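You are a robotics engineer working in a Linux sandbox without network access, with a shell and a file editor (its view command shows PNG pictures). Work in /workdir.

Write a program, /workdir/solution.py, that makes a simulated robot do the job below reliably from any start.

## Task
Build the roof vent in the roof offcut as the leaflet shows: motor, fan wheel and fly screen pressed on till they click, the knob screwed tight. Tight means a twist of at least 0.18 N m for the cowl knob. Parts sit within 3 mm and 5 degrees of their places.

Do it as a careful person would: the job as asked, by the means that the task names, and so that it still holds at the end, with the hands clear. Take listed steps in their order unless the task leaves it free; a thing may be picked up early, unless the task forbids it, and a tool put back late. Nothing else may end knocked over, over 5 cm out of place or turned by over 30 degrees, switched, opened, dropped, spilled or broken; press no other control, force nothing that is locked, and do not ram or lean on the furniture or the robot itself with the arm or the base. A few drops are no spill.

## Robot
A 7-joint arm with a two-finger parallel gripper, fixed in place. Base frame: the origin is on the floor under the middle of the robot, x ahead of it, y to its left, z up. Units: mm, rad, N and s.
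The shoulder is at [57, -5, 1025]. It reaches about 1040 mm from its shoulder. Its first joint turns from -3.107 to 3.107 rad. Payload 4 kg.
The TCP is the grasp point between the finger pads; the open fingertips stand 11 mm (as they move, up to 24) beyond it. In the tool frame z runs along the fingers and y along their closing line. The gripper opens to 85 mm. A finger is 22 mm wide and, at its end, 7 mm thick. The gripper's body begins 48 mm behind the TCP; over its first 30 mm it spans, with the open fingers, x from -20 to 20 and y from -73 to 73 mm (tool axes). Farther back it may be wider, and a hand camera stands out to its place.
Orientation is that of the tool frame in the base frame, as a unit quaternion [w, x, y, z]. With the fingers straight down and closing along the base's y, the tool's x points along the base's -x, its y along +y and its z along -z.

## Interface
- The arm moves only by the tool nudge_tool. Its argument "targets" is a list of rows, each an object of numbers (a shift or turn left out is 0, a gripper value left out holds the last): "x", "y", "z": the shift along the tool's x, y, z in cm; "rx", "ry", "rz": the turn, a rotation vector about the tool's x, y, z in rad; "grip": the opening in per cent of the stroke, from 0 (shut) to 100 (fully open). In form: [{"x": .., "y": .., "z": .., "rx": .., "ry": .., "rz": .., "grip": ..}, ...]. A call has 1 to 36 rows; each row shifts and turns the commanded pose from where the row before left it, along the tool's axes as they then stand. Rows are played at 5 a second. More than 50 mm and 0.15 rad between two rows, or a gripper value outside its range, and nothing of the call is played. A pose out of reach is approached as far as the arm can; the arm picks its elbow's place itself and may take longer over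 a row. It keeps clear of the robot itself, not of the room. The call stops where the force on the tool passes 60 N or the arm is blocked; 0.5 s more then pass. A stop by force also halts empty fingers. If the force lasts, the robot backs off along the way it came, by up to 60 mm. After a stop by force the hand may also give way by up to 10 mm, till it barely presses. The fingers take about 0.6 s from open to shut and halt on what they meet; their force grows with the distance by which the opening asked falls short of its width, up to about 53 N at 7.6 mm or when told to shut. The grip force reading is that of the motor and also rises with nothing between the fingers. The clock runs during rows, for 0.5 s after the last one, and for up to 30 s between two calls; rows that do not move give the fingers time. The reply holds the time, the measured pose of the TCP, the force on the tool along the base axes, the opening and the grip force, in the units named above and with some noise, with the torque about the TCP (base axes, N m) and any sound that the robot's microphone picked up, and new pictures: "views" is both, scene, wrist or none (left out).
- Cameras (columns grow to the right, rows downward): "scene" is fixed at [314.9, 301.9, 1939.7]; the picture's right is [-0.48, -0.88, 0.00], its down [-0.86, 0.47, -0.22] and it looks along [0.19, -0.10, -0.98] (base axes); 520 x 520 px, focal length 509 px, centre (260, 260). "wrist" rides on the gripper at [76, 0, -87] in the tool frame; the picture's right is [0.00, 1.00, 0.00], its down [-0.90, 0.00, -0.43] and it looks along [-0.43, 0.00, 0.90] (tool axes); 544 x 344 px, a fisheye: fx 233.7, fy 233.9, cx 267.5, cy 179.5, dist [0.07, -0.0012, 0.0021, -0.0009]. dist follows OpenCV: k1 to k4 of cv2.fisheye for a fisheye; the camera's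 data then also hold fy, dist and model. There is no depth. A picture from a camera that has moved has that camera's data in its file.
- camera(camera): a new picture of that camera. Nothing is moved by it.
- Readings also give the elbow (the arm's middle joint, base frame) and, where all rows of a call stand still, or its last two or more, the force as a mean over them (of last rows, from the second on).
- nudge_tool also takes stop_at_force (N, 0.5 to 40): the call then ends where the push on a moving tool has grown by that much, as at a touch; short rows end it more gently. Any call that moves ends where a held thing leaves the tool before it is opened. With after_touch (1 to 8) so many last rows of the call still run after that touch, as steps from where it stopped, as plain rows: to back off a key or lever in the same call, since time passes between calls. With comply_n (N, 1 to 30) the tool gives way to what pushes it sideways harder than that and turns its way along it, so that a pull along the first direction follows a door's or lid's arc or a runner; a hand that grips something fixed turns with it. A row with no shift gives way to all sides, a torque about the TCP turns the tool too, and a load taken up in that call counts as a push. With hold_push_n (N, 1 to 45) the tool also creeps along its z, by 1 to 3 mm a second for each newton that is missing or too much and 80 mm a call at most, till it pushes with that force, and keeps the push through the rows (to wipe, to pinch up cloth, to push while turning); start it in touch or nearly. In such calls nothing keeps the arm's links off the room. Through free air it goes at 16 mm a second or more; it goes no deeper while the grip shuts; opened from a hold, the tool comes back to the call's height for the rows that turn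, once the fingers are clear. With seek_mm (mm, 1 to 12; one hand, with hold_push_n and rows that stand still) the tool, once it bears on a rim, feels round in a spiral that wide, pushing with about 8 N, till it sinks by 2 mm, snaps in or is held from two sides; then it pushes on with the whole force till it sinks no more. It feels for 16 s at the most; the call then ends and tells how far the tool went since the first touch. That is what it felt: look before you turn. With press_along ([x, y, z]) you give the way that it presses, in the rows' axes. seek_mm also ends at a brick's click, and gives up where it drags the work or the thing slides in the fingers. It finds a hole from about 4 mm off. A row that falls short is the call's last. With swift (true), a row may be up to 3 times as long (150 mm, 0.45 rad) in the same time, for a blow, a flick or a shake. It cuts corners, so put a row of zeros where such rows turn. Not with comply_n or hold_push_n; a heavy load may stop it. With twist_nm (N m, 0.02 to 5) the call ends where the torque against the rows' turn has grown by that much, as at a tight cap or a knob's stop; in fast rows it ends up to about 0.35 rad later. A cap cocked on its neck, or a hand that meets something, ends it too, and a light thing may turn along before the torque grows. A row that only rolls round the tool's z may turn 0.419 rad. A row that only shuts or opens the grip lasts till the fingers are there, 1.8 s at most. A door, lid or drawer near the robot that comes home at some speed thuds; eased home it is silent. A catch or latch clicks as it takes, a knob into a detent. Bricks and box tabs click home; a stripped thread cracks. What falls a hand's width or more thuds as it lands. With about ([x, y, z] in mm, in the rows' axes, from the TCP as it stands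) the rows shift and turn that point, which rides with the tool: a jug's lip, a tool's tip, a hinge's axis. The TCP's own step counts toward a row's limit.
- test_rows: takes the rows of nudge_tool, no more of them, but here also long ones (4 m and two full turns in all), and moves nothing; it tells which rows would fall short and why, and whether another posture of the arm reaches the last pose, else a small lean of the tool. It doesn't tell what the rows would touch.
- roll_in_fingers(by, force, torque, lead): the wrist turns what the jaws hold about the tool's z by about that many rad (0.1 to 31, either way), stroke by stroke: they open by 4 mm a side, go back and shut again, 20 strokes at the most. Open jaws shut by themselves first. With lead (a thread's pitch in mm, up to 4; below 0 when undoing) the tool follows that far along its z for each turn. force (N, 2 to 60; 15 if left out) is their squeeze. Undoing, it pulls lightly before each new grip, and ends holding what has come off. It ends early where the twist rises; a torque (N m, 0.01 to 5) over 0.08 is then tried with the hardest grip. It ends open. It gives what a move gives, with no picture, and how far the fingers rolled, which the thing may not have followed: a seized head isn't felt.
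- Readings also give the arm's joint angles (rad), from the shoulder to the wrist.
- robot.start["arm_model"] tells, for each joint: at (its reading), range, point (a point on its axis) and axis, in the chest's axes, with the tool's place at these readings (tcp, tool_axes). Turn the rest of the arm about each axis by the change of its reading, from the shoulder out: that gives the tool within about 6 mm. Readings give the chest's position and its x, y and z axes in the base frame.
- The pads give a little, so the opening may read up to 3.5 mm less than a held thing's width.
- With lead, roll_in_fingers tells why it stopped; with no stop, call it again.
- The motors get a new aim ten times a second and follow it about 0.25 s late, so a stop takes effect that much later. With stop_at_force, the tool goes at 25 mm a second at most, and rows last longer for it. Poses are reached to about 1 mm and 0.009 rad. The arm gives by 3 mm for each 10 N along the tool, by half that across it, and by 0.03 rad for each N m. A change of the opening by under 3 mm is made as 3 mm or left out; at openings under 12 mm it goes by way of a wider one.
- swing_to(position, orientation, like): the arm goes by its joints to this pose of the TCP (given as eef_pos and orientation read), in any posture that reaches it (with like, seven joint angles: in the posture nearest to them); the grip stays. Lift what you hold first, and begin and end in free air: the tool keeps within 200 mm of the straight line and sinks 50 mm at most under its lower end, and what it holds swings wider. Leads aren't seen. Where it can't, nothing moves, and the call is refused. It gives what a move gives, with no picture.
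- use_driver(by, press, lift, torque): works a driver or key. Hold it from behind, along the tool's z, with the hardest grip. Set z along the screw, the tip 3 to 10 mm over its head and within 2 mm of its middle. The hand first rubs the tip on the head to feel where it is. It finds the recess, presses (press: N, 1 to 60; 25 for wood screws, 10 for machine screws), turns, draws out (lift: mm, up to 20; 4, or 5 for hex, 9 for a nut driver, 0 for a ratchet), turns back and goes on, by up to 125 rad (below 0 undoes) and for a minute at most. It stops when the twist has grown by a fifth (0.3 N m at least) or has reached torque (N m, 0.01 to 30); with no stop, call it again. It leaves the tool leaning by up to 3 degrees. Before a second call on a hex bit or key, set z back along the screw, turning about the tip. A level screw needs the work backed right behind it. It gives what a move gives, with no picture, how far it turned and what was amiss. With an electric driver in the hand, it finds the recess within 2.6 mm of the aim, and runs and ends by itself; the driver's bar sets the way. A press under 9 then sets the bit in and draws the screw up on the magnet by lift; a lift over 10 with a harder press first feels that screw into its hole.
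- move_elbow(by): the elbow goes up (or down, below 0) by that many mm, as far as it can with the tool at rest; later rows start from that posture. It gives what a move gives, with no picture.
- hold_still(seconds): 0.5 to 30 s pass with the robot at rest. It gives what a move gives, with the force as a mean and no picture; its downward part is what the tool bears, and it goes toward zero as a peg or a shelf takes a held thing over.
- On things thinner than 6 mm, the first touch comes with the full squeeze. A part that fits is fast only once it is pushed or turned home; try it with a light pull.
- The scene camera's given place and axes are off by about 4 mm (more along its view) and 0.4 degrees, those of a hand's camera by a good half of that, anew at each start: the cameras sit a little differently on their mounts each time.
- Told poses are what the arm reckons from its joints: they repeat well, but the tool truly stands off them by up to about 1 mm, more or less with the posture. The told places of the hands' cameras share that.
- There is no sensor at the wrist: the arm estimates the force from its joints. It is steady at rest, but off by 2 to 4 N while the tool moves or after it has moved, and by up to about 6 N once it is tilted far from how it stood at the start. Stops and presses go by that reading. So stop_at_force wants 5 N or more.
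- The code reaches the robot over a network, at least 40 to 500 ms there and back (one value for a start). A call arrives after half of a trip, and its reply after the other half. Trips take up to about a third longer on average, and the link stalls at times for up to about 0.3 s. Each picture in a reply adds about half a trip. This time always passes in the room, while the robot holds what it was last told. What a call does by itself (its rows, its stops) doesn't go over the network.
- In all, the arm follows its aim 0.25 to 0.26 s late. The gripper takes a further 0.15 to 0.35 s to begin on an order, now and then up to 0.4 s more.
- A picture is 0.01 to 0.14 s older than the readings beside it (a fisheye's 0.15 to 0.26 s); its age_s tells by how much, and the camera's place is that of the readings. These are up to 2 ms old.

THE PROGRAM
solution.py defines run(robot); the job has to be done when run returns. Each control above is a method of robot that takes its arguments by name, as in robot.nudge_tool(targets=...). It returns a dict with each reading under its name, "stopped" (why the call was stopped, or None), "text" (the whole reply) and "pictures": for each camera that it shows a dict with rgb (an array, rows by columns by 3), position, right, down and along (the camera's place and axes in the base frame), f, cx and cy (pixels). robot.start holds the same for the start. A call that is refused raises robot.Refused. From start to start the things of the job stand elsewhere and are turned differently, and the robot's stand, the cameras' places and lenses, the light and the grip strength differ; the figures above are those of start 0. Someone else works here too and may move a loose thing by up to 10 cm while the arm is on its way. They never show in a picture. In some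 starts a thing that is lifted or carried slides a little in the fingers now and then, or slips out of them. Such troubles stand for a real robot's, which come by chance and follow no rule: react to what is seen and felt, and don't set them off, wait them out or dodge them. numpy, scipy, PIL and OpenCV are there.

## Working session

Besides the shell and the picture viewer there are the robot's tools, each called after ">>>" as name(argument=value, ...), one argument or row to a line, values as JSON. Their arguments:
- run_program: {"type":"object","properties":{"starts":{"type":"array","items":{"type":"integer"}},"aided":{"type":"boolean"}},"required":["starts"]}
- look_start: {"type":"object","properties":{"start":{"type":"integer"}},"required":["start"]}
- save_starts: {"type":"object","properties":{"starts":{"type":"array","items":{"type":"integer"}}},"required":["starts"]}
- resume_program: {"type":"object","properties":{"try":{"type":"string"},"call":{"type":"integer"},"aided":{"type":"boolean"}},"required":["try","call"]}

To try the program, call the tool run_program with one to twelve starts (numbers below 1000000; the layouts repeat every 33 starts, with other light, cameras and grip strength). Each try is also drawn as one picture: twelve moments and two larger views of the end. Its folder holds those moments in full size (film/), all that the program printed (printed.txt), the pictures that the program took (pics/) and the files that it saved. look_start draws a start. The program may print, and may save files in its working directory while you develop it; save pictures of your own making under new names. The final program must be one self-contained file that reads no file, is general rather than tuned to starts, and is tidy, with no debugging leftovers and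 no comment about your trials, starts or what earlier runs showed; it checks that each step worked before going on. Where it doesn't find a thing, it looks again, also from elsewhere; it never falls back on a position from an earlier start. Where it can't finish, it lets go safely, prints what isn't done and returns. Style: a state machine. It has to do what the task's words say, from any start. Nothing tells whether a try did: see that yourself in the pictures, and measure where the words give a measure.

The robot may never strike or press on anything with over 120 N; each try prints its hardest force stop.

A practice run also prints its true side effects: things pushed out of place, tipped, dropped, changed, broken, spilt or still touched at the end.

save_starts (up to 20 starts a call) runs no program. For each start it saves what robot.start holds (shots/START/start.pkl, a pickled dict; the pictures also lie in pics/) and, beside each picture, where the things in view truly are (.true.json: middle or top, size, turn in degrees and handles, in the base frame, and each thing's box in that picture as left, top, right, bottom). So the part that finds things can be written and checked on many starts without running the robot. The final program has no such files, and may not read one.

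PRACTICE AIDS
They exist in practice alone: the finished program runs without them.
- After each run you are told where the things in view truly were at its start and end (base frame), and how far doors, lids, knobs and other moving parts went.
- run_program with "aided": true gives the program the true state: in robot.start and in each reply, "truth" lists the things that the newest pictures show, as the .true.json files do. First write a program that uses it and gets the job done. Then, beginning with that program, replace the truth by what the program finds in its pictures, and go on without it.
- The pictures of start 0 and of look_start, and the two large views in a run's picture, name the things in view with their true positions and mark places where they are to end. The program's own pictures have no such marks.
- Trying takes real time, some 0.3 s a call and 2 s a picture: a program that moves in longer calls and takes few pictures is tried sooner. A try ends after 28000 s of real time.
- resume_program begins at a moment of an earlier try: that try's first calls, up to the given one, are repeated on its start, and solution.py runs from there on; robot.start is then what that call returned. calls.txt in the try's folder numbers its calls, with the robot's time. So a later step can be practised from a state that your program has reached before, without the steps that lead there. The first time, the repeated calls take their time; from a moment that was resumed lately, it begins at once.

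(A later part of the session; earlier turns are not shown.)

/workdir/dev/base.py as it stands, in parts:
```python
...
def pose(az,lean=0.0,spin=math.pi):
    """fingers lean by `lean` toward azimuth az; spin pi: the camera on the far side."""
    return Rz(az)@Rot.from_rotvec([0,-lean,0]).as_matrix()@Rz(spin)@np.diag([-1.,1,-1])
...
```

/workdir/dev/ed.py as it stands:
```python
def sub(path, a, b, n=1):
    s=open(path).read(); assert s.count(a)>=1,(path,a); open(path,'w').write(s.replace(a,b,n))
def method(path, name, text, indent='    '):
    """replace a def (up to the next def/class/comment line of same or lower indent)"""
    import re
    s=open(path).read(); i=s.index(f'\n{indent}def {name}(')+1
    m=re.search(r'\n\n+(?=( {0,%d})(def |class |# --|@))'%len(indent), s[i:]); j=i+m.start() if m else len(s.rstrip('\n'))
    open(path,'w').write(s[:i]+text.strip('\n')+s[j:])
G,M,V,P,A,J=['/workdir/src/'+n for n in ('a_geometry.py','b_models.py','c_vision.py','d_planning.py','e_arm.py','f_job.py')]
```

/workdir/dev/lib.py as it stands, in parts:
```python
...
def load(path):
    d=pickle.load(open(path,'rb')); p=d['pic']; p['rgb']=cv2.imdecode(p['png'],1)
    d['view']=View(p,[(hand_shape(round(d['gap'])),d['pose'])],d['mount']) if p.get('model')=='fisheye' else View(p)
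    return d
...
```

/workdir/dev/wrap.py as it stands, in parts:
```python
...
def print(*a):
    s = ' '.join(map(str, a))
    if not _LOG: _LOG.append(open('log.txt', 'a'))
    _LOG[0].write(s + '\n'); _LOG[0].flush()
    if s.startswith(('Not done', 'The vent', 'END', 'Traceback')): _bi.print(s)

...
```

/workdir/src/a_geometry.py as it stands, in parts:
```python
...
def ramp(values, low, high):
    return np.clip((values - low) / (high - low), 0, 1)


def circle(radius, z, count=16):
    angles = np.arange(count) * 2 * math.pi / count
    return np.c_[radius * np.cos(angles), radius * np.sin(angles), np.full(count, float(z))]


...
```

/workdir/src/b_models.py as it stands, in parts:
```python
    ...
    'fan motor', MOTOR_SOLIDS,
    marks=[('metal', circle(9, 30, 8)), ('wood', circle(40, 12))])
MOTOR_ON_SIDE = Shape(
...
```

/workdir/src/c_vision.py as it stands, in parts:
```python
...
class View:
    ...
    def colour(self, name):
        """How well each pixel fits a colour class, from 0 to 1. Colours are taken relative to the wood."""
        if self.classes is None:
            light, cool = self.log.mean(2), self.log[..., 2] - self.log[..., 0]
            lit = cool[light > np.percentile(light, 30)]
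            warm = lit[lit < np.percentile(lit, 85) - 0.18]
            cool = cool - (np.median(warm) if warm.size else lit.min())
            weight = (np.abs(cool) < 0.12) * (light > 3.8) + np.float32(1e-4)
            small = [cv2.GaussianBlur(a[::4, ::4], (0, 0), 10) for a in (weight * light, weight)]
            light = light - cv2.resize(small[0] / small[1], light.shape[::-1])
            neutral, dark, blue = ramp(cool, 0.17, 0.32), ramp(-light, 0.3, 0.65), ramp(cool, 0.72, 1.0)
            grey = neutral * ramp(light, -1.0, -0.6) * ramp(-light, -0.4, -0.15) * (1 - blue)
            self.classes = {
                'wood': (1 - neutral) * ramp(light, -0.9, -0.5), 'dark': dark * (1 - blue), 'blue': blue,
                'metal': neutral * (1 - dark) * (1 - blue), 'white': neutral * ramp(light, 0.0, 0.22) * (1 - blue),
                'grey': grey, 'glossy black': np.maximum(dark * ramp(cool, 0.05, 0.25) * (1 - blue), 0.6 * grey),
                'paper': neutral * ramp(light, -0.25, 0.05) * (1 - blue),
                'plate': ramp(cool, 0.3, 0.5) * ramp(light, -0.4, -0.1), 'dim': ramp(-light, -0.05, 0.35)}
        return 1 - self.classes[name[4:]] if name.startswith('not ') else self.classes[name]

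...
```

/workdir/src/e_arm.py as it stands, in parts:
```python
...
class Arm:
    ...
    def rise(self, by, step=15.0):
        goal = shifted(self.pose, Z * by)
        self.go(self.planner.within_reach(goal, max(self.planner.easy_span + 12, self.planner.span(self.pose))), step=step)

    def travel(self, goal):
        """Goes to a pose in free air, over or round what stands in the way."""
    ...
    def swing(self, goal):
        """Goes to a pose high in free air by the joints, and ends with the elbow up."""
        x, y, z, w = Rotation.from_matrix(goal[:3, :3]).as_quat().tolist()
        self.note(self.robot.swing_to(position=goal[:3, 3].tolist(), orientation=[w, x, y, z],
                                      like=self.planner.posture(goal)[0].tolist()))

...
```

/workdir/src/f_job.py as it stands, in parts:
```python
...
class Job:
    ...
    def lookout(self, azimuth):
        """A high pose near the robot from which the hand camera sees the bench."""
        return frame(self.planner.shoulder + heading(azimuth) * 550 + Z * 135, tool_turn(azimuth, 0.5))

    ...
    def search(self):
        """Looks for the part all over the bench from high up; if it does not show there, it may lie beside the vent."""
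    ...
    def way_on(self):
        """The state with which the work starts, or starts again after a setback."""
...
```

```bash
cd /workdir; sed -n '256,345p' runs/036_start244/log.txt | grep -v 'cpu\|fit ' | cut -c1-330; python3 - <<'E'
import pickle
s=pickle.load(open('/workdir/shots/0/start.pkl','rb'))
print(s['arm_model']['range'])
E
```

```text
== reach fan motor t273 call 119
      [120] t276 nudge 1 g41  p[380.1, 137.7, 957.1] F[2.0, -1.6, 1.1] gap 40.7 q[0.2, 0.2, -0.2, 1.9, 0.0, 1.0, -0.0]  ['mean force: [2.1, -1.53, 1.1]']
      [121] t280 nudge 13  p[389.5, 132.7, 911.1] F[-2.2, 0.3, 2.2] gap 40.7 q[0.1, 0.7, -0.1, 1.6, -0.2, 1.5, -0.4]  ['mean force: [-1.71, 0.16, 1.39]']
      [122] picture v039 wrist
      [123] t282 nudge 4  p[389.5, 132.7, 909.1] F[-1.0, 1.2, 1.3] gap 40.7 q[0.1, 0.7, -0.1, 1.6, -0.2, 1.5, -0.4]  ['mean force: [-0.97, 1.15, 1.17]']
      [124] t284 nudge 7 {'stop_at_force': 9} p[389.2, 132.6, 878.1] F[-0.7, -0.1, 1.5] gap 40.7 q[0.1, 0.7, -0.1, 1.6, -0.2, 1.4, -0.3]  
      [125] picture v040 wrist
== grasp fan motor t284 call 125
      [126] t286 nudge 4  p[387.4, 134.6, 877.3] F[-0.6, -0.2, 1.4] gap 40.7 q[0.1, 0.7, -0.1, 1.6, -0.2, 1.4, -0.3]  ['mean force: [-0.14, -0.47, 1.31]']
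      [127] t288 nudge 4  p[386.7, 133.9, 877.3] F[-0.2, 0.7, 0.3] gap 40.7 q[0.1, 0.7, -0.1, 1.6, -0.2, 1.4, -0.3]  ['mean force: [-0.36, 0.74, 0.22]']
      [128] t289 nudge 1 g0  p[386.7, 133.9, 877.3] F[-0.3, 0.2, 0.5] gap 28.1 q[0.1, 0.7, -0.1, 1.6, -0.2, 1.4, -0.3]  ['mean force: [-0.4, 0.44, 0.27]']
      [129] t291 nudge 6  p[386.0, 133.7, 897.3] F[-0.2, -0.1, -1.5] gap 28.1 q[0.1, 0.7, -0.1, 1.6, -0.2, 1.4, -0.4]  ['mean force: [-0.27, -0.12, -1.31]']
      [130] picture v041 wrist
== carry fan motor t291 call 130
INJECT fan motor at row 17 of 18
      [131] t297 nudge 20  p[391.7, 440.2, 889.0] F[0.6, -1.0, -1.5] gap 33.5 q[1.7, 0.8, 1.0, 2.4, 0.4, -0.8, -0.9]  ['mean force: [0.62, -0.67, -1.14]']
      [132] t299 nudge 1 g0  p[391.7, 440.2, 889.3] F[0.8, -1.1, -0.7] gap 28.1 q[1.7, 0.8, 1.0, 2.4, 0.4, -0.8, -0.9]  ['mean force: [0.81, -1.04, -1.1]']
fan motor: it slipped out of the fingers
== slipped fan motor t299 call 132
      [133] t300 nudge 1 g41  p[391.7, 440.2, 889.2] F[0.8, -1.1, -1.2] gap 41.8 q[1.7, 0.8, 1.0, 2.4, 0.4, -0.8, -0.9]  ['mean force: [0.9, -1.04, -1.08]']
      [134] t302 nudge 7  p[392.2, 440.3, 949.2] F[1.8, -1.9, -0.7] gap 41.8 q[1.8, 0.6, 1.1, 2.3, 0.5, -0.5, -0.8]  ['mean force: [1.36, -1.38, -0.85]']
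== locate fan motor t302 call 134
      [135] t304 nudge 1 g85  p[392.2, 440.3, 949.2] F[1.7, -2.0, -0.7] gap 85.3 q[1.8, 0.6, 1.1, 2.3, 0.5, -0.5, -0.8]  ['mean force: [1.68, -1.96, -0.69]']
      [136] t313 nudge 18  p[401.2, 448.8, 989.4] F[-0.6, -1.3, -1.1] gap 85.3 q[0.6, 0.8, -0.8, 1.1, -2.6, -1.5, 1.6]  ['mean force: [-0.1, -1.38, -0.41]']
      [137] picture v042 wrist
      [138] t318 nudge 15  p[401.2, 448.6, 990.1] F[1.3, -0.7, 0.6] gap 85.3 q[0.5, 0.9, -1.1, 1.1, -2.4, -1.5, 2.7]  ['mean force: [1.22, -0.72, 0.74]']
      [139] t320 move_  {'by': 55.280474339709144} p[401.1, 449.1, 990.2] F[-0.3, -0.9, -1.0] gap 85.3 q[0.8, 0.7, -0.3, 1.1, -3.0, -1.4, 3.0]  
      [140] picture v043 wrist
      [141] t323 nudge 16  p[400.9, 448.3, 989.2] F[1.5, -0.9, 0.2] gap 85.3 q[0.5, 1.3, -2.0, 1.1, -1.7, -2.0, 3.1]  ['out of reach, approached as far as the arm can: row 8 (row 8: joint 6, 7 at its end (1 is at the shoulder); short by 1.0 mm and 0.105 rad)']
fan motor: the arm fell short
== recover fan motor t323 call 141
      [142] t324 nudge 1 g85  p[400.4, 448.6, 989.5] F[1.6, -0.9, 0.1] gap 85.3 q[0.5, 1.3, -2.0, 1.1, -1.7, -2.0, 3.1]  ['mean force: [1.56, -0.91, 0.02]']
      [143] t326 nudge 6  p[398.6, 448.3, 1002.5] F[-0.8, -1.9, -1.0] gap 85.3 q[0.5, 1.3, -2.0, 1.1, -1.7, -2.1, 3.1]  ['out of reach, approached as far as the arm can: row 2 (row 2: joint 6, 7 at its end (1 is at the shoulder); short by 14.0 mm and 0.0 rad)']
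== unwind fan motor t326 call 143
      [144] t327 nudge 7  p[396.9, 447.1, 1011.4] F[0.4, -0.8, 0.3] gap 85.3 q[0.5, 1.2, -2.0, 1.1, -1.7, -2.0, 3.1]  ['out of reach, approached as far as the arm can: row 1 (row 1: joint 6, 7 at its end (1 is at the shoulder); short by 30.0 mm and 0.0 rad)']
== search fan motor t327 call 144
      [145] t328 nudge 1 g85  p[396.9, 447.2, 1011.6] F[0.5, -0.8, 0.4] gap 85.3 q[0.5, 1.2, -2.0, 1.1, -1.7, -2.0, 3.1]  ['mean force: [0.44, -0.81, 0.32]']
      [146] t332 nudge 17  p[554.3, 243.0, 1159.4] F[0.2, 0.5, -0.6] gap 85.3 q[-0.3, 0.9, -2.0, 1.4, -1.8, -1.7, 2.3]  ['mean force: [0.41, 0.25, -0.72]']
      [147] t335 move_  {'by': 150.8276993623988} p[554.4, 242.9, 1159.3] F[0.7, -1.2, 0.4] gap 85.3 q[-0.1, 0.3, -0.8, 1.4, -2.8, -1.1, 2.9]  
      [148] picture v044 wrist
      [149] picture v045 scene
FOUND v045 LOCATE c[400.9 448.8 870.7] yaw 0.0 tilt 0.0 | true [401.0, 451.0, 871.0] yaw -135.0 tilt 0 err [-0.1 -2.2 -0.3]
== locate fan motor t335 call 149
      [150] t340 nudge 1 g85  p[554.5, 242.8, 1159.1] F[0.7, -1.2, 0.5] gap 85.3 q[-0.1, 0.3, -0.8, 1.4, -2.8, -1.1, 2.9]  ['mean force: [0.7, -1.12, 0.39]']
      [151] t343 nudge 20  p[454.8, 377.3, 991.8] F[0.8, -0.4, 0.6] gap 85.3 q[0.2, 1.4, -2.2, 1.3, -1.6, -2.1, 3.1]  ['out of reach, approached as far as the arm can: row 11 (row 11: joint 6, 7 at its end (1 is at the shoulder); short by 5.0 mm and 0.035 rad)']
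fan motor: the arm fell short
== recover fan motor t343 call 151
      [152] t344 nudge 1 g85  p[455.1, 377.3, 993.1] F[-0.2, 0.2, 0.3] gap 85.3 q[0.2, 1.4, -2.2, 1.3, -1.6, -2.0, 3.1]  ['mean force: [-0.2, 0.15, 0.22]']
      [153] t345 nudge 6  p[453.1, 376.6, 1011.9] F[1.0, -0.1, -0.4] gap 85.3 q[0.2, 1.4, -2.2, 1.3, -1.6, -2.1, 3.1]  ['out of reach, approached as far as the arm can: row 2 (row 2: joint 6, 7 at its end (1 is at the shoulder); short by 7.0 mm and 0.0 rad)']
== unwind fan motor t345 call 153
      [154] t346 nudge 7  p[451.3, 376.0, 1024.3] F[-0.7, -1.1, 0.9] gap 85.3 q[0.2, 1.3, -2.2, 1.3, -1.6, -2.1, 3.1]  ['out of reach, approached as far as the arm can: row 1 (row 1: joint 6, 7 at its end (1 is at the shoulder); short by 25.0 mm and 0.0 rad)']
== search fan motor t346 call 154
      [155] t347 nudge 1 g85  p[451.3, 376.1, 1024.2] F[-0.5, -1.1, 0.5] gap 85.3 q[0.2, 1.3, -2.2, 1.3, -1.6, -2.1, 3.1]  ['mean force: [-0.58, -1.1, 0.58]']
      [156] t351 nudge 15  p[552.7, 242.2, 1159.1] F[1.5, 0.2, 0.5] gap 85.3 q[-0.3, 0.9, -2.0, 1.4, -1.8, -1.7, 2.3]  ['mean force: [1.09, -0.34, -0.03]']
      [157] t354 move_  {'by': 149.83589637469572} p[552.8, 242.6, 1159.1] F[2.4, 0.8, -1.0] gap 85.3 q[-0.1, 0.3, -0.8, 1.4, -2.8, -1.1, 2.9]  
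      [158] picture v046 wrist
      [159] picture v047 scene
FOUND v047 LOCATE c[396.8 459.1 870.7] yaw 0.0 tilt 0.0 | true [401.0, 451.0, 871.0] yaw -135.0 tilt 0 err [-4.2  8.1 -0.3]
== locate fan motor t354 call 159
      [160] t358 nudge 1 g85  p[552.9, 242.6, 1159.1] F[2.5, 0.8, -0.9] gap 85.3 q[-0.1, 0.3, -0.8, 1.4, -2.8, -1.1, 2.9]  ['mean force: [2.46, 0.9, -0.96]']
      [161] t363 nudge 18  p[396.6, 458.5, 989.8] F[0.4, -1.2, 0.8] gap 85.3 q[0.6, 0.8, -0.7, 1.1, -2.7, -1.5, 1.7]  ['mean force: [0.48, -1.09, 1.0]']
      [162] picture v048 wrist
      [163] t367 nudge 16  p[396.8, 459.2, 989.6] F[0.3, -0.4, 0.6] gap 85.3 q[0.6, 0.8, -0.9, 1.1, -2.5, -1.5, 2.8]  ['mean force: [0.47, -0.38, 0.69]']
      [164] picture v049 wrist
      [165] t371 nudge 16  p[396.0, 457.7, 989.1] F[1.6, -0.4, -1.4] gap 85.3 q[0.5, 1.3, -2.0, 1.1, -1.6, -2.1, 3.1]  ['out of reach, approached as far as the arm can: row 8 (row 8: joint 6, 7 at its end (1 is at the shoulder); short by 1.0 mm and 0.105 rad)']
fan motor: the arm fell short
== recover fan motor t371 call 165
      [166] t372 nudge 1 g85  p[395.6, 457.8, 988.9] F[2.0, -1.2, -1.3] gap 85.3 q[0.5, 1.3, -2.0, 1.1, -1.6, -2.1, 3.1]  ['mean force: [2.0, -1.17, -1.21]']
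      [167] t373 nudge 6  p[394.2, 457.2, 1002.4] F[0.4, -0.5, -0.1] gap 85.3 q[0.5, 1.3, -2.0, 1.1, -1.7, -2.1, 3.1]  ['out of reach, approached as far as the arm can: row 2 (row 2: joint 6, 7 at its end (1 is at the shoulder); short by 14.0 mm and 0.0 rad)']
== unwind fan motor t373 call 167
      [168] t374 nudge 7  p[392.4, 456.5, 1011.0] F[0.4, -0.4, -0.5] gap 85.3 q[0.5, 1.2, -2.0, 1.0, -1.7, -2.1, 3.1]  ['out of reach, approached as far as the arm can: row 1 (row 1: joint 6, 7 at its end (1 is at the shoulder); short by 30.0 mm and 0.0 rad)']
== search fan motor t374 call 168
      [169] t375 nudge 1 g85  p[392.0, 456.8, 1011.3] F[1.1, -0.5, -1.0] gap 85.3 q[0.5, 1.2, -2.0, 1.0, -1.7, -2.1, 3.1]  ['mean force: [1.07, -0.61, -1.02]']
      [170] t379 nudge 18  p[552.3, 241.2, 1159.0] F[-0.1, 1.8, 0.2] gap 85.3 q[-0.3, 0.9, -2.0, 1.4, -1.8, -1.7, 2.3]  ['mean force: [0.06, 1.24, -0.12]']
[[-3.05433, 3.05433], [-2.19911, 2.19911], [-3.05433, 3.05433], [0.03491, 2.53073], [-3.05433, 3.05433], [-2.04204, 2.04204], [-3.05433, 3.05433]]
```

```bash
cd /workdir; python3 - <<'E'
import glob,re
for f in sorted(glob.glob('runs/03[456]_*/log.txt')+glob.glob('runs/028_*/log.txt')):
    st='';out=[]
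    for l in open(f):
        if l.startswith('=='): st=' '.join(l.split()[1:4])
        m=re.search(r' q\[([^\]]*)\]',l)
        if m and 'plan' not in l:
            q=eval(m.group(1))
            if abs(q[4])>1.6 or q[5]<0.15: out.append((st,q))
    if out:
        seen={}
        for s,q in out: seen.setdefault(s,q)
        print(f[5:17],len(out),list(seen.items())[:5])
E
```

```text
028_start201 18 [('carry vent body', (0.2, 0.6, -0.2, 1.9, -0.6, -0.3, 0.6)), ('align vent body', (0.2, 0.6, -0.2, 1.9, -0.6, -0.3, 0.6)), ('set_down vent body', (0.2, 0.6, -0.2, 1.9, -0.6, -0.3, 0.6)), ('inspect vent body', (0.2, 0.5, -0.1, 1.9, -0.6, -0.2, 0.5)), ('carry fan motor', (0.9, 0.7, 0.2, 2.1, -0.3, -0.5, -0.0))]
028_start202 6 [('carry fan motor', (-0.4, 0.7, -0.1, 2.0, 0.5, -0.6, -0.2)), ('approach fan motor', (-0.5, 0.6, -0.1, 2.0, 0.6, -0.5, -0.2))]
028_start205 6 [('carry fan motor', (0.1, 0.6, 0.4, 2.3, -0.5, -0.6, -0.1)), ('approach fan motor', (0.1, 0.5, 0.5, 2.3, -0.5, -0.6, -0.1))]
028_start206 7 [('align vent body', (-0.5, 0.7, -0.9, 1.9, 0.1, 0.1, 0.6)), ('set_down vent body', (-0.5, 0.7, -0.9, 1.9, 0.1, 0.1, 0.6)), ('reach fan motor', (-0.9, 0.7, -1.1, 2.2, -0.1, 0.1, 1.2))]
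028_start207 2 [('reach fan motor', (-0.8, 0.7, -1.1, 2.2, -0.1, 0.1, 1.1))]
034_start211 7 [('carry fan motor', (1.7, 0.8, 0.9, 2.4, 0.3, -0.8, -0.8)), ('approach fan motor', (1.3, 0.5, 0.3, 2.4, -0.1, -0.7, -0.1))]
035_start222 6 [('reach fan motor', (1.4, 0.7, 0.8, 2.0, 0.6, 0.0, -1.2)), ('grasp fan motor', (1.5, 0.8, 0.8, 2.0, 0.5, -0.1, -1.3))]
035_start226 6 [('carry fan motor', (1.1, 0.6, 0.3, 2.3, -0.5, -0.7, -0.0)), ('approach fan motor', (1.1, 0.5, 0.3, 2.3, -0.5, -0.6, 0.0))]
035_start228 7 [('carry fan motor', (1.5, 0.8, 0.9, 2.3, 0.1, -0.6, -0.8)), ('approach fan motor', (1.1, 0.5, 0.3, 2.3, -0.5, -0.6, 0.0))]
035_start231 7 [('reach fan motor', (-0.0, 0.7, -0.8, 1.9, -0.1, 0.1, 0.8)), ('grasp fan motor', (-0.0, 0.8, -0.8, 1.9, -0.0, -0.0, 0.8))]
036_start234 11 [('carry vent body', (1.1, 0.8, 1.0, 1.9, -0.2, -0.1, -0.7)), ('slipped vent body', (1.1, 0.8, 1.0, 1.9, -0.2, -0.1, -0.7)), ('locate vent body', (1.1, 0.7, 1.1, 1.9, -0.1, 0.0, -0.6)), ('carry fan motor', (0.7, 0.6, -0.1, 2.1, -0.5, -0.6, 0.3)), ('approach fan motor', (0.7, 0.6, -0.0, 2.1, -0.6, -0.5, 0.3))]
036_start235 6 [('carry fan motor', (-0.5, 0.7, -0.2, 2.0, 0.4, -0.5, -0.0)), ('approach fan motor', (-0.6, 0.7, -0.3, 2.0, 0.4, -0.4, -0.1))]
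036_start236 5 [('reach fan wheel', (0.9, 0.3, 0.3, 2.4, 2.1, 0.3, -2.4)), ('grasp fan wheel', (0.9, 0.3, 0.3, 2.4, 2.1, 0.3, -2.4))]
036_start238 6 [('carry fan motor', (-0.1, 0.6, 0.1, 2.3, -0.6, -0.7, 0.1)), ('approach fan motor', (-0.1, 0.5, 0.2, 2.4, -0.6, -0.7, 0.1))]
036_start239 3 [('carry vent body', (-0.4, 0.6, -0.8, 1.9, -0.1, 0.1, 0.6)), ('slipped vent body', (-0.4, 0.6, -0.8, 1.9, -0.1, 0.1, 0.6))]
036_start241 10 [('reach fan wheel', (-0.7, 0.5, -0.9, 2.1, -0.4, -0.0, 0.7)), ('grasp fan wheel', (-0.6, 0.6, -0.9, 2.1, -0.3, -0.1, 0.7)), ('recover fan wheel', (-0.7, 0.5, -0.9, 2.0, -0.4, 0.1, 0.7)), ('put_aside fan wheel', (0.4, 0.2, 0.1, 2.4, 0.4, 0.1, -0.5)), ('slipped fan wheel', (0.4, 0.2, 0.1, 2.4, 0.4, 0.1, -0.5))]
036_start244 141 [('carry fan motor', (1.7, 0.8, 1.0, 2.4, 0.4, -0.8, -0.9)), ('slipped fan motor', (1.7, 0.8, 1.0, 2.4, 0.4, -0.8, -0.9)), ('locate fan motor', (1.8, 0.6, 1.1, 2.3, 0.5, -0.5, -0.8)), ('recover fan motor', (0.5, 1.3, -2.0, 1.1, -1.7, -2.0, 3.1)), ('unwind fan motor', (0.5, 1.2, -2.0, 1.1, -1.7, -2.0, 3.1))]
036_start245 6 [('reach fan motor', (-0.0, 0.4, 0.3, 2.2, -1.7, 0.7, -0.7)), ('grasp fan motor', (-0.1, 0.5, 0.3, 2.3, -1.8, 0.8, -0.6))]
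```

```bash
cd /workdir; python3 - <<'E'
exec(open('dev/ed.py').read())
method(J,'unwind','''
    def unwind(self):
        """Brings the arm into its working posture, high over the bench's edge and with the elbow up."""
        arm, azimuth = self.arm, self.planner.azimuth(self.arm.pose)
        high = self.planner.level + 220
        with contextlib.suppress(Blocked):
            arm.rise(self.lookout(azimuth)[2, 3] - arm.pose[2, 3], 40)
        if arm.pose[2, 3] < high:       # a joint is at its end
            with contextlib.suppress(Blocked):
                arm.travel(self.lookout(azimuth))
        for side in (0.0, -0.3, 0.3, -0.6) if arm.pose[2, 3] > high else ():
            with contextlib.suppress(self.robot.Refused):
                arm.swing(self.lookout(azimuth + side))
                break
        return self.way_on()
''')
E
cat dev/cases.py dev/lb.sh; ls dev; grep -n 'FOUND\|INJECT' runs/036_start243/log.txt | cut -c1-200 | head -20;  grep -n 'FOUND\|INJECT' runs/036_start234/log.txt | cut -c1-200 | head -20
```

```text
"""cases.py RUNPREFIX... : collects LOCATE cases into dev/cases.pkl (self-contained)"""
exec(open('/workdir/dev/lib.py').read())
import re,os
cases=pickle.load(open('dev/cases.pkl','rb')) if os.path.exists('dev/cases.pkl') else []
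have={c['id'] for c in cases}
for pre in sys.argv[1:]:
  for f in sorted(glob.glob(f'runs/{pre}*/log.txt')):
    run=f.split('/')[1]; pics=[]; st=''; seen={}
    for l in list(open(f))+['== end']:
        if l.startswith('== '):
            if st=='locate' and len(pics)>=3:
                ds=[pickle.load(open(f'runs/{run}/{p}.pkl','rb')) for p in pics]
                k=ds[0]['part']; t=next((d['truth'][k] for d in ds if k in d['truth']),None)
                key=(k,tuple(np.round(np.array(t['centre'])/4))) if t else (k,None)
                near=t and math.dist(t['centre'][:2],ds[0]['lost_at'][:2,3])<110
                key=key+(bool(near),); seen[key]=seen.get(key,0)+1
                cid=f'{run[:3]}_{run[9:]}:{pics[0][1:]}'
                if seen[key]<=2 and cid not in have: cases.append(dict(id=cid,ds=ds,truth=t,near=bool(near),part=k))
            st=l.split()[1]; pics=[]
        m=re.search(r'picture (v\d+) wrist',l)
        if m: pics.append(m[1])
pickle.dump(cases,open('dev/cases.pkl','wb')); print(len(cases),sum(c['near'] for c in cases))
#!/bin/bash
cd /workdir; export OMP_NUM_THREADS=1 OPENBLAS_NUM_THREADS=1
python3 dev/locbench.py 0 "$1" > /tmp/o0 & python3 dev/locbench.py 1 "$1" > /tmp/o1; wait; sort -k2,3 /tmp/o0 /tmp/o1
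audit.py
base.py
build.sh
cases.py
ed.py
ex1.py
ex2.py
ex3.py
ex4.py
ex5.py
ex6.py
ex7.py
ex8.py
ex9.py
geo.py
handbench.py
handeval.py
inject.py
kn.py
kn2.py
kn3.py
kn4.py
kn5.py
lb.sh
lib.py
locbench.py
locshow.py
log.sh
marks.pkl
marks.py
marks2.py
mont.py
replan.py
resume.py
show.py
sum.sh
sv.py
t1.py
t10.py
t11.py
t12.py
t2.py
t3.py
t4.py
t5.py
t6.py
t7.py
t8.py
t9.py
t_close.py
t_scene.py
t_scene2.py
wrap.py
zoom.py
zt.py
253:INJECT fan motor at row 5 of 10
270:FOUND v035 SEARCH nothing | true ([588.0, 239.0, 911.0], 0)
283:FOUND v041 LOCATE c[493.9 585.3 870.8] yaw 0.0 tilt 0.0 | true [588.0, 239.0, 911.0] yaw 154.0 tilt 0 err [-94.1 346.3 -40.2]
294:FOUND v044 SEARCH nothing | true ([588.0, 239.0, 911.0], 0)
307:FOUND v050 LOCATE c[ 739.  -320.1  870.8] yaw 0.0 tilt 0.0 | true [588.0, 239.0, 911.0] yaw 154.0 tilt 0 err [ 151.  -559.1  -40.2]
319:FOUND v053 SEARCH nothing | true ([588.0, 239.0, 911.0], 0)
332:FOUND v059 LOCATE c[486.  581.8 870.8] yaw 0.0 tilt 0.0 | true [588.0, 239.0, 911.0] yaw 154.0 tilt 0 err [-102.   342.8  -40.2]
343:FOUND v062 SEARCH nothing | true ([588.0, 239.0, 911.0], 0)
356:FOUND v068 LOCATE c[745.2 357.3 870.8] yaw 0.0 tilt 0.0 | true [588.0, 239.0, 911.0] yaw 154.0 tilt 0 err [157.2 118.3 -40.2]
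367:FOUND v071 SEARCH nothing | true ([588.0, 239.0, 911.0], 0)
380:FOUND v077 LOCATE c[750.7 354.  870.8] yaw 0.0 tilt 0.0 | true [588.0, 239.0, 911.0] yaw 154.0 tilt 0 err [162.7 115.  -40.2]
391:FOUND v080 SEARCH nothing | true ([588.0, 239.0, 911.0], 0)
404:FOUND v086 LOCATE c[746.2 -49.2 870.8] yaw 0.0 tilt 0.0 | true [588.0, 239.0, 911.0] yaw 154.0 tilt 0 err [ 158.2 -288.2  -40.2]
414:FOUND v089 APPROACH c[708.3  43.8 899.6] yaw -177.6 tilt 76.8 | true [588.0, 239.0, 911.0] yaw 154.0 tilt 0 err [ 120.3 -195.2  -11.4]
433:FOUND v093 SEARCH nothing | true ([588.0, 239.0, 911.0], 0)
446:FOUND v099 LOCATE c[924.2 421.9 870.8] yaw 0.0 tilt 0.0 | true [588.0, 239.0, 911.0] yaw 154.0 tilt 0 err [336.2 182.9 -40.2]
457:FOUND v102 SEARCH nothing | true ([588.0, 239.0, 911.0], 0)
470:FOUND v108 LOCATE c[705.2  58.7 870.8] yaw 0.0 tilt 0.0 | true [588.0, 239.0, 911.0] yaw 154.0 tilt 0 err [ 117.2 -180.3  -40.2]
481:FOUND v111 SEARCH nothing | true ([588.0, 239.0, 911.0], 0)
494:FOUND v117 LOCATE c[705.1 668.5 870.8] yaw 0.0 tilt 0.0 | true [588.0, 239.0, 911.0] yaw 154.0 tilt 0 err [117.1 429.5 -40.2]
130:INJECT vent body at row 16 of 19
146:FOUND v021 NEXT_PART c[712.4 173.1 924.5] yaw -1.8 tilt 0.1 | true [712.0, 173.0, 924.0] yaw 88.0 tilt 0 err [0.4 0.1 0.5]
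423:INJECT fan motor at row 11 of 12
440:FOUND v057 SEARCH nothing | true ([716.0, 145.0, 915.0], 16)
453:FOUND v063 LOCATE c[838.6 355.7 871.6] yaw 0.0 tilt 0.0 | true [716.0, 145.0, 915.0] yaw 160.0 tilt 16 err [122.6 210.7 -43.4]
464:FOUND v066 LOCATE nothing | true ([716.0, 145.0, 915.0], 16)
475:FOUND v069 SEARCH nothing | true ([716.0, 145.0, 915.0], 16)
488:FOUND v075 LOCATE c[838.9 356.2 871.6] yaw 0.0 tilt 0.0 | true [716.0, 145.0, 915.0] yaw 160.0 tilt 16 err [122.9 211.2 -43.4]
499:FOUND v078 SEARCH nothing | true ([716.0, 145.0, 915.0], 16)
512:FOUND v084 LOCATE c[838.6 355.  871.6] yaw 0.0 tilt 0.0 | true [716.0, 145.0, 915.0] yaw 160.0 tilt 16 err [122.6 210.  -43.4]
523:FOUND v087 SEARCH nothing | true ([716.0, 145.0, 915.0], 16)
536:FOUND v093 LOCATE c[628.4 257.5 871.6] yaw 0.0 tilt 0.0 | true [716.0, 145.0, 915.0] yaw 160.0 tilt 16 err [-87.6 112.5 -43.4]
546:FOUND v096 APPROACH c[712.4 205.  927.5] yaw 108.5 tilt 119.1 | true [716.0, 145.0, 915.0] yaw 160.0 tilt 16 err [-3.6 60.  12.5]
564:FOUND v100 SEARCH nothing | true ([716.0, 145.0, 915.0], 16)
577:FOUND v106 LOCATE c[628.4 258.1 871.6] yaw 0.0 tilt 0.0 | true [716.0, 145.0, 915.0] yaw 160.0 tilt 16 err [-87.6 113.1 -43.4]
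588:FOUND v109 SEARCH nothing | true ([716.0, 145.0, 915.0], 16)
601:FOUND v115 LOCATE c[848.6 -54.  871.6] yaw 0.0 tilt 0.0 | true [716.0, 145.0, 915.0] yaw 160.0 tilt 16 err [ 132.6 -199.   -43.4]
613:FOUND v118 SEARCH nothing | true ([716.0, 145.0, 915.0], 16)
626:FOUND v124 LOCATE c[ 649.  -383.9  871.6] yaw 0.0 tilt 0.0 | true [716.0, 145.0, 915.0] yaw 160.0 tilt 16 err [ -67.  -528.9  -43.4]
638:FOUND v127 SEARCH nothing | true ([716.0, 145.0, 915.0], 16)
```

```bash
cd /workdir; cat dev/locbench.py dev/locshow.py; ls runs | cut -c1-3 | uniq | tr '\n' ' '; du -sh runs; df -h /workdir | tail -1; python3 dev/cases.py 0
```

```text
"""locbench.py I [filter] : LOCATE benchmark, half I"""
exec(open('/workdir/dev/lib.py').read())
import re,os
cases=[c for c in pickle.load(open('dev/cases.pkl','rb')) if not c['id'].startswith(('024_115','024_113:04','024_113:05')) and re.search((sys.argv+[''])[2],c['id']+' '+c['part'])]
fn=f'/tmp/loc{sys.argv[1]}.pkl'; out={}
for c in cases[int(sys.argv[1])::2]:
    views,pl,part,lost=case_setup(c); res=[]; t0=time.time()
    for k,shape in enumerate((part.shape,part.on_side,part.flipped)):
        if shape:
            for sc,f in locate(views,shape,resting_places(shape,pl.ground,lost[:3,3],115)): res.append((sc,k,f,shape))
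    res.sort(key=lambda r:-r[0]); t=c['truth']
    out[c['id']]=[(sc,k,tuple(f)) for sc,k,f,_ in res]
    ok=[r for r in res if t and math.dist(centre_of(part.shape,r[2].pose),t['centre'])<4]
    bad=[r for r in res if not t or math.dist(centre_of(part.shape,r[2].pose),t['centre'])>12]
    def fmt(r):
        full=sum(len(r[3].outline(r[2].pose,v.eye)[0]) for v in views)
        g=np.mean([edge_scores(v,r[3],r[2].pose,np.zeros((1,3)))[0] for v in views])
        return f"{r[0]:.2f} sup {r[2].support:.2f} vis {r[2].count/full:.2f} gr {g:.2f} tilt {math.degrees(tilt_of(r[2].pose)):.0f}"
    print(c['id'][4:],c['part'].split()[-1],'near' if c['near'] else 'far',t and t['tilt'],'| true',ok and fmt(ok[0]),'| false',bad and fmt(bad[0]),f'{time.time()-t0:.0f}s',flush=True)
pickle.dump(out,open(fn,'wb'))
"""locshow.py half id[@rank] ... : crops of the three views round a stored candidate"""
exec(open('/workdir/dev/lib.py').read())
cases={c['id']:c for c in pickle.load(open('dev/cases.pkl','rb'))}; res={}
for i in (0,1): res.update(pickle.load(open(f'/tmp/loc{i}.pkl','rb')))
ims=[]; h=int(sys.argv[1])
for a in sys.argv[2:]:
    i,_,r=a.partition('@'); c=cases[i]; views,pl,part,lost=case_setup(c)
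    if r=='t': items=[]; at=c['truth']['centre']
    else:
        sc,k,f=res[i][int(r or 0)]; shape=(part.shape,part.on_side,part.flipped)[k]; items=[(shape,f[0])]; at=centre_of(shape,f[0])
    for v in views: ims.append(overlay(v,items,130/h,crop_at(v,at,h),text=a[4:]))
tile(ims,6)
003 004 005 006 007 008 009 010 011 013 014 015 016 017 018 019 020 021 022 023 024 025 026 027 028 034 035 036 4.8G	runs
/dev/vda        252G  6.8G   75G   9% /
323 264
```

```bash
cd /workdir; dev/lb.sh '036_243:03|036_234:05|036_234:06'; python3 dev/locshow.py 45 036_243:033@t 036_234:055@t 036_243:033 036_234:055
```

```text
234:055 motor near 16 | true [] | false 0.41 sup 0.48 vis 0.77 gr 0.10 tilt 86 9s
234:064 motor near 16 | true [] | false 0.56 sup 0.59 vis 0.91 gr 0.25 tilt 128 8s
243:033 motor near 0 | true [] | false 0.35 sup 0.37 vis 0.91 gr 0.19 tilt 107 9s
```

View /tmp/a.png

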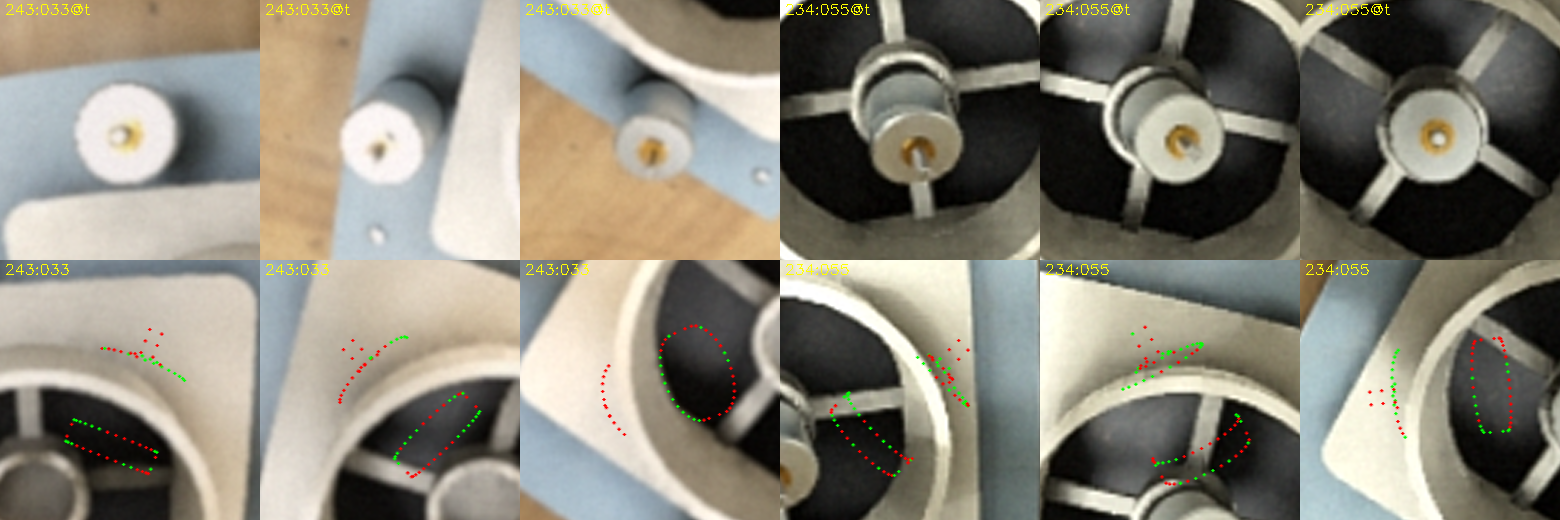

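```bash
cd /workdir; time dev/lb.sh 'motor' > /tmp/motor_base.txt; wc -l /tmp/motor_base.txt; grep near /tmp/motor_base.txt | cut -c1-130
```

```text
65 /tmp/motor_base.txt
112:026 motor near 90 | true 0.86 sup 0.86 vis 0.91 gr 0.55 tilt 91 | false 0.38 sup 0.43 vis 0.64 gr 0.18 tilt 8 8s
112:048 motor near 0 | true 0.75 sup 0.80 vis 0.67 gr 0.53 tilt 4 | false 0.48 sup 0.52 vis 0.81 gr 0.15 tilt 85 9s
114:110 motor near 90 | true 0.87 sup 0.88 vis 0.88 gr 0.41 tilt 91 | false 0.47 sup 0.50 vis 0.74 gr 0.15 tilt 6 9s
114:122 motor near 90 | true 0.90 sup 0.90 vis 0.88 gr 0.47 tilt 93 | false 0.49 sup 0.53 vis 0.73 gr 0.13 tilt 7 9s
117:049 motor near 61 | true 0.80 sup 0.84 vis 0.83 gr 0.51 tilt 63 | false 0.30 sup 0.31 vis 0.81 gr 0.03 tilt 5 10s
117:053 motor near 61 | true 0.80 sup 0.83 vis 0.84 gr 0.48 tilt 63 | false 0.33 sup 0.35 vis 0.79 gr 0.04 tilt 3 10s
119:039 motor near 0 | true 0.69 sup 0.69 vis 0.84 gr 0.53 tilt 4 | false 0.35 sup 0.52 vis 0.86 gr 0.29 tilt 133 8s
120:043 motor near 43 | true [] | false 0.49 sup 0.52 vis 0.81 gr 0.26 tilt 63 10s
120:047 motor near 43 | true [] | false 0.41 sup 0.48 vis 0.82 gr 0.21 tilt 68 9s
124:036 motor near 90 | true 0.88 sup 0.88 vis 0.93 gr 0.52 tilt 93 | false 0.34 sup 0.38 vis 0.79 gr 0.13 tilt 27 9s
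127:073 motor near 90 | true 0.84 sup 0.84 vis 0.87 gr 0.41 tilt 90 | false 0.44 sup 0.45 vis 0.80 gr 0.12 tilt 6 8s
127:084 motor near 0 | true 0.78 sup 0.78 vis 0.85 gr 0.59 tilt 1 | false 0.29 sup 0.32 vis 0.74 gr 0.17 tilt 21 9s
129:034 motor near 0 | true 0.82 sup 0.82 vis 0.85 gr 0.58 tilt 2 | false 0.27 sup 0.42 vis 0.37 gr 0.31 tilt 130 9s
131:027 motor near 90 | true 0.80 sup 0.80 vis 0.87 gr 0.56 tilt 92 | false 0.22 sup 0.32 vis 0.91 gr 0.20 tilt 76 8s
132:036 motor near 90 | true 0.82 sup 0.85 vis 0.91 gr 0.51 tilt 91 | false 0.36 sup 0.41 vis 0.83 gr 0.30 tilt 4 5s
134:046 motor near 90 | true 0.85 sup 0.86 vis 0.86 gr 0.49 tilt 91 | false 0.52 sup 0.60 vis 0.87 gr 0.32 tilt 75 9s
134:052 motor near 90 | true 0.87 sup 0.89 vis 0.86 gr 0.46 tilt 90 | false 0.33 sup 0.42 vis 0.76 gr 0.24 tilt 66 9s
134:058 motor near 90 | true 0.88 sup 0.90 vis 0.86 gr 0.48 tilt 90 | false 0.33 sup 0.50 vis 0.75 gr 0.34 tilt 71 9s
135:038 motor near 91 | true 0.94 sup 0.95 vis 0.85 gr 0.60 tilt 93 | false 0.35 sup 0.37 vis 0.76 gr 0.05 tilt 35 9s
136:032 motor near 90 | true 0.92 sup 0.92 vis 0.86 gr 0.66 tilt 93 | false 0.21 sup 0.25 vis 0.80 gr 0.10 tilt 31 8s
137:048 motor near 90 | true 0.79 sup 0.81 vis 0.88 gr 0.50 tilt 91 | false 0.20 sup 0.27 vis 0.43 gr 0.24 tilt 39 8s
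137:065 motor near 19 | true 0.77 sup 0.91 vis 0.65 gr 0.67 tilt 16 | false 0.40 sup 0.46 vis 0.81 gr 0.22 tilt 72 9s
138:053 motor near 90 | true 0.91 sup 0.91 vis 0.88 gr 0.55 tilt 89 | false 0.32 sup 0.39 vis 0.86 gr 0.26 tilt 134 8s
139:045 motor near 0 | true 0.92 sup 0.92 vis 0.82 gr 0.66 tilt 2 | false 0.37 sup 0.40 vis 0.78 gr 0.21 tilt 68 8s
143:034 motor near 90 | true 0.88 sup 0.88 vis 0.85 gr 0.51 tilt 92 | false 0.31 sup 0.33 vis 0.91 gr 0.26 tilt 75 7s
146:052 motor near 90 | true 0.82 sup 0.82 vis 0.89 gr 0.48 tilt 92 | false 0.43 sup 0.47 vis 0.80 gr 0.25 tilt 133 8s
146:056 motor near 90 | true 0.85 sup 0.87 vis 0.83 gr 0.45 tilt 91 | false 0.43 sup 0.45 vis 0.72 gr 0.12 tilt 2 8s
166:023 motor near 90 | true 0.86 sup 0.91 vis 0.86 gr 0.50 tilt 92 | false 0.35 sup 0.41 vis 0.84 gr 0.21 tilt 134 9s
166:027 motor near 90 | true 0.84 sup 0.89 vis 0.87 gr 0.49 tilt 92 | false 0.41 sup 0.48 vis 0.67 gr 0.08 tilt 23 9s
200:025 motor near 90 | true 0.83 sup 0.85 vis 0.89 gr 0.48 tilt 90 | false 0.50 sup 0.57 vis 0.91 gr 0.34 tilt 76 9s
208:025 motor near 90 | true 0.86 sup 0.88 vis 0.84 gr 0.42 tilt 89 | false 0.57 sup 0.65 vis 0.91 gr 0.34 tilt 76 9s
213:036 motor near 90 | true 0.81 sup 0.82 vis 0.88 gr 0.50 tilt 92 | false 0.42 sup 0.44 vis 0.83 gr 0.30 tilt 77 9s
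213:057 motor near 0 | true 0.74 sup 0.74 vis 0.83 gr 0.66 tilt 8 | false 0.28 sup 0.40 vis 0.40 gr 0.35 tilt 18 8s
231:023 motor near 90 | true 0.83 sup 0.83 vis 0.91 gr 0.48 tilt 91 | false 0.32 sup 0.34 vis 0.75 gr 0.18 tilt 2 8s
232:039 motor near 0 | true 0.78 sup 0.78 vis 0.84 gr 0.50 tilt 3 | false 0.34 sup 0.50 vis 0.63 gr 0.30 tilt 62 8s
234:055 motor near 16 | true [] | false 0.41 sup 0.48 vis 0.77 gr 0.10 tilt 86 10s
234:064 motor near 16 | true [] | false 0.56 sup 0.59 vis 0.91 gr 0.25 tilt 128 9s
235:034 motor near 90 | true 0.87 sup 0.92 vis 0.88 gr 0.50 tilt 89 | false 0.36 sup 0.44 vis 0.84 gr 0.33 tilt 5 8s
236:059 motor near 90 | true 0.84 sup 0.85 vis 0.89 gr 0.54 tilt 89 | false 0.20 sup 0.26 vis 0.56 gr 0.09 tilt 48 8s
239:050 motor near 0 | true 0.77 sup 0.83 vis 0.61 gr 0.55 tilt 6 | false 0.32 sup 0.34 vis 0.91 gr 0.16 tilt 114 9s
241:050 motor near 0 | true 0.80 sup 0.80 vis 0.85 gr 0.55 tilt 2 | false 0.39 sup 0.45 vis 0.54 gr 0.19 tilt 12 8s
243:033 motor near 0 | true [] | false 0.35 sup 0.37 vis 0.91 gr 0.19 tilt 107 9s
243:042 motor near 0 | true [] | false 0.39 sup 0.49 vis 0.74 gr 0.16 tilt 80 9s
245:036 motor near 90 | true 0.88 sup 0.88 vis 0.95 gr 0.56 tilt 91 | false 0.43 sup 0.47 vis 0.77 gr 0.06 tilt 20 8s
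245:080 motor near 90 | true 0.81 sup 0.85 vis 0.76 gr 0.41 tilt 91 | false 0.33 sup 0.38 vis 0.67 gr 0.19 tilt 15 8s
real	4m41.723s
user	9m1.314s
sys	0m0.310s
```

```bash
cd /workdir; cp -r src /tmp/src_036; python3 - <<'E'
exec(open('dev/ed.py').read())
sub(M,"marks=[('metal', circle(9, 30, 8)), ('wood', circle(40, 12))])","marks=[('metal', circle(9, 30, 8)), ('brass', circle(2.5, 31.5, 4)), ('wood', circle(40, 12))])")
sub(V,"""'dim': ramp(-light, -0.05, 0.35)}""","""'dim': ramp(-light, -0.05, 0.35),
                'brass': cv2.dilate(1 - 0.7 * neutral, np.ones((5, 5)))}""")
E
time dev/lb.sh '(112:048|119:039|120:04|127:084|129:034|137:065|139:045|213:057|232:039|234:0[56]|239:050|241:050|243:0[34]).* motor' | cut -c1-130
```

```text
112:048 motor near 0 | true 0.70 sup 0.80 vis 0.67 gr 0.53 tilt 4 | false 0.48 sup 0.52 vis 0.81 gr 0.15 tilt 85 9s
119:039 motor near 0 | true 0.61 sup 0.69 vis 0.84 gr 0.53 tilt 4 | false 0.35 sup 0.52 vis 0.86 gr 0.29 tilt 133 9s
120:043 motor near 43 | true 0.63 sup 0.80 vis 0.77 gr 0.55 tilt 40 | false 0.49 sup 0.52 vis 0.81 gr 0.26 tilt 63 10s
120:047 motor near 43 | true 0.54 sup 0.81 vis 0.77 gr 0.53 tilt 41 | false 0.41 sup 0.48 vis 0.82 gr 0.21 tilt 68 10s
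127:084 motor near 0 | true 0.74 sup 0.78 vis 0.85 gr 0.59 tilt 1 | false 0.27 sup 0.33 vis 0.71 gr 0.24 tilt 71 9s
129:034 motor near 0 | true 0.82 sup 0.82 vis 0.85 gr 0.58 tilt 2 | false 0.27 sup 0.42 vis 0.37 gr 0.31 tilt 130 9s
137:065 motor near 19 | true 0.81 sup 0.91 vis 0.65 gr 0.66 tilt 17 | false 0.40 sup 0.46 vis 0.81 gr 0.22 tilt 72 10s
139:045 motor near 0 | true 0.92 sup 0.92 vis 0.82 gr 0.66 tilt 2 | false 0.37 sup 0.40 vis 0.78 gr 0.21 tilt 68 8s
213:057 motor near 0 | true 0.74 sup 0.74 vis 0.83 gr 0.66 tilt 8 | false 0.23 sup 0.31 vis 0.81 gr 0.11 tilt 46 9s
232:039 motor near 0 | true 0.72 sup 0.78 vis 0.84 gr 0.50 tilt 3 | false 0.40 sup 0.56 vis 0.93 gr 0.30 tilt 53 8s
234:055 motor near 16 | true 0.62 sup 0.74 vis 0.74 gr 0.56 tilt 24 | false 0.41 sup 0.48 vis 0.77 gr 0.10 tilt 86 10s
234:064 motor near 16 | true 0.72 sup 0.91 vis 0.57 gr 0.63 tilt 15 | false 0.56 sup 0.59 vis 0.91 gr 0.25 tilt 128 9s
239:050 motor near 0 | true 0.76 sup 0.83 vis 0.61 gr 0.55 tilt 6 | false 0.32 sup 0.34 vis 0.91 gr 0.16 tilt 114 10s
241:050 motor near 0 | true 0.80 sup 0.80 vis 0.85 gr 0.55 tilt 2 | false 0.37 sup 0.52 vis 0.67 gr 0.22 tilt 48 9s
243:033 motor near 0 | true 0.72 sup 0.81 vis 0.72 gr 0.51 tilt 4 | false 0.35 sup 0.37 vis 0.91 gr 0.19 tilt 107 10s
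243:042 motor near 0 | true 0.78 sup 0.83 vis 0.82 gr 0.57 tilt 2 | false 0.39 sup 0.49 vis 0.74 gr 0.16 tilt 80 10s
real	1m18.045s
user	2m29.141s
sys	0m0.351s
```

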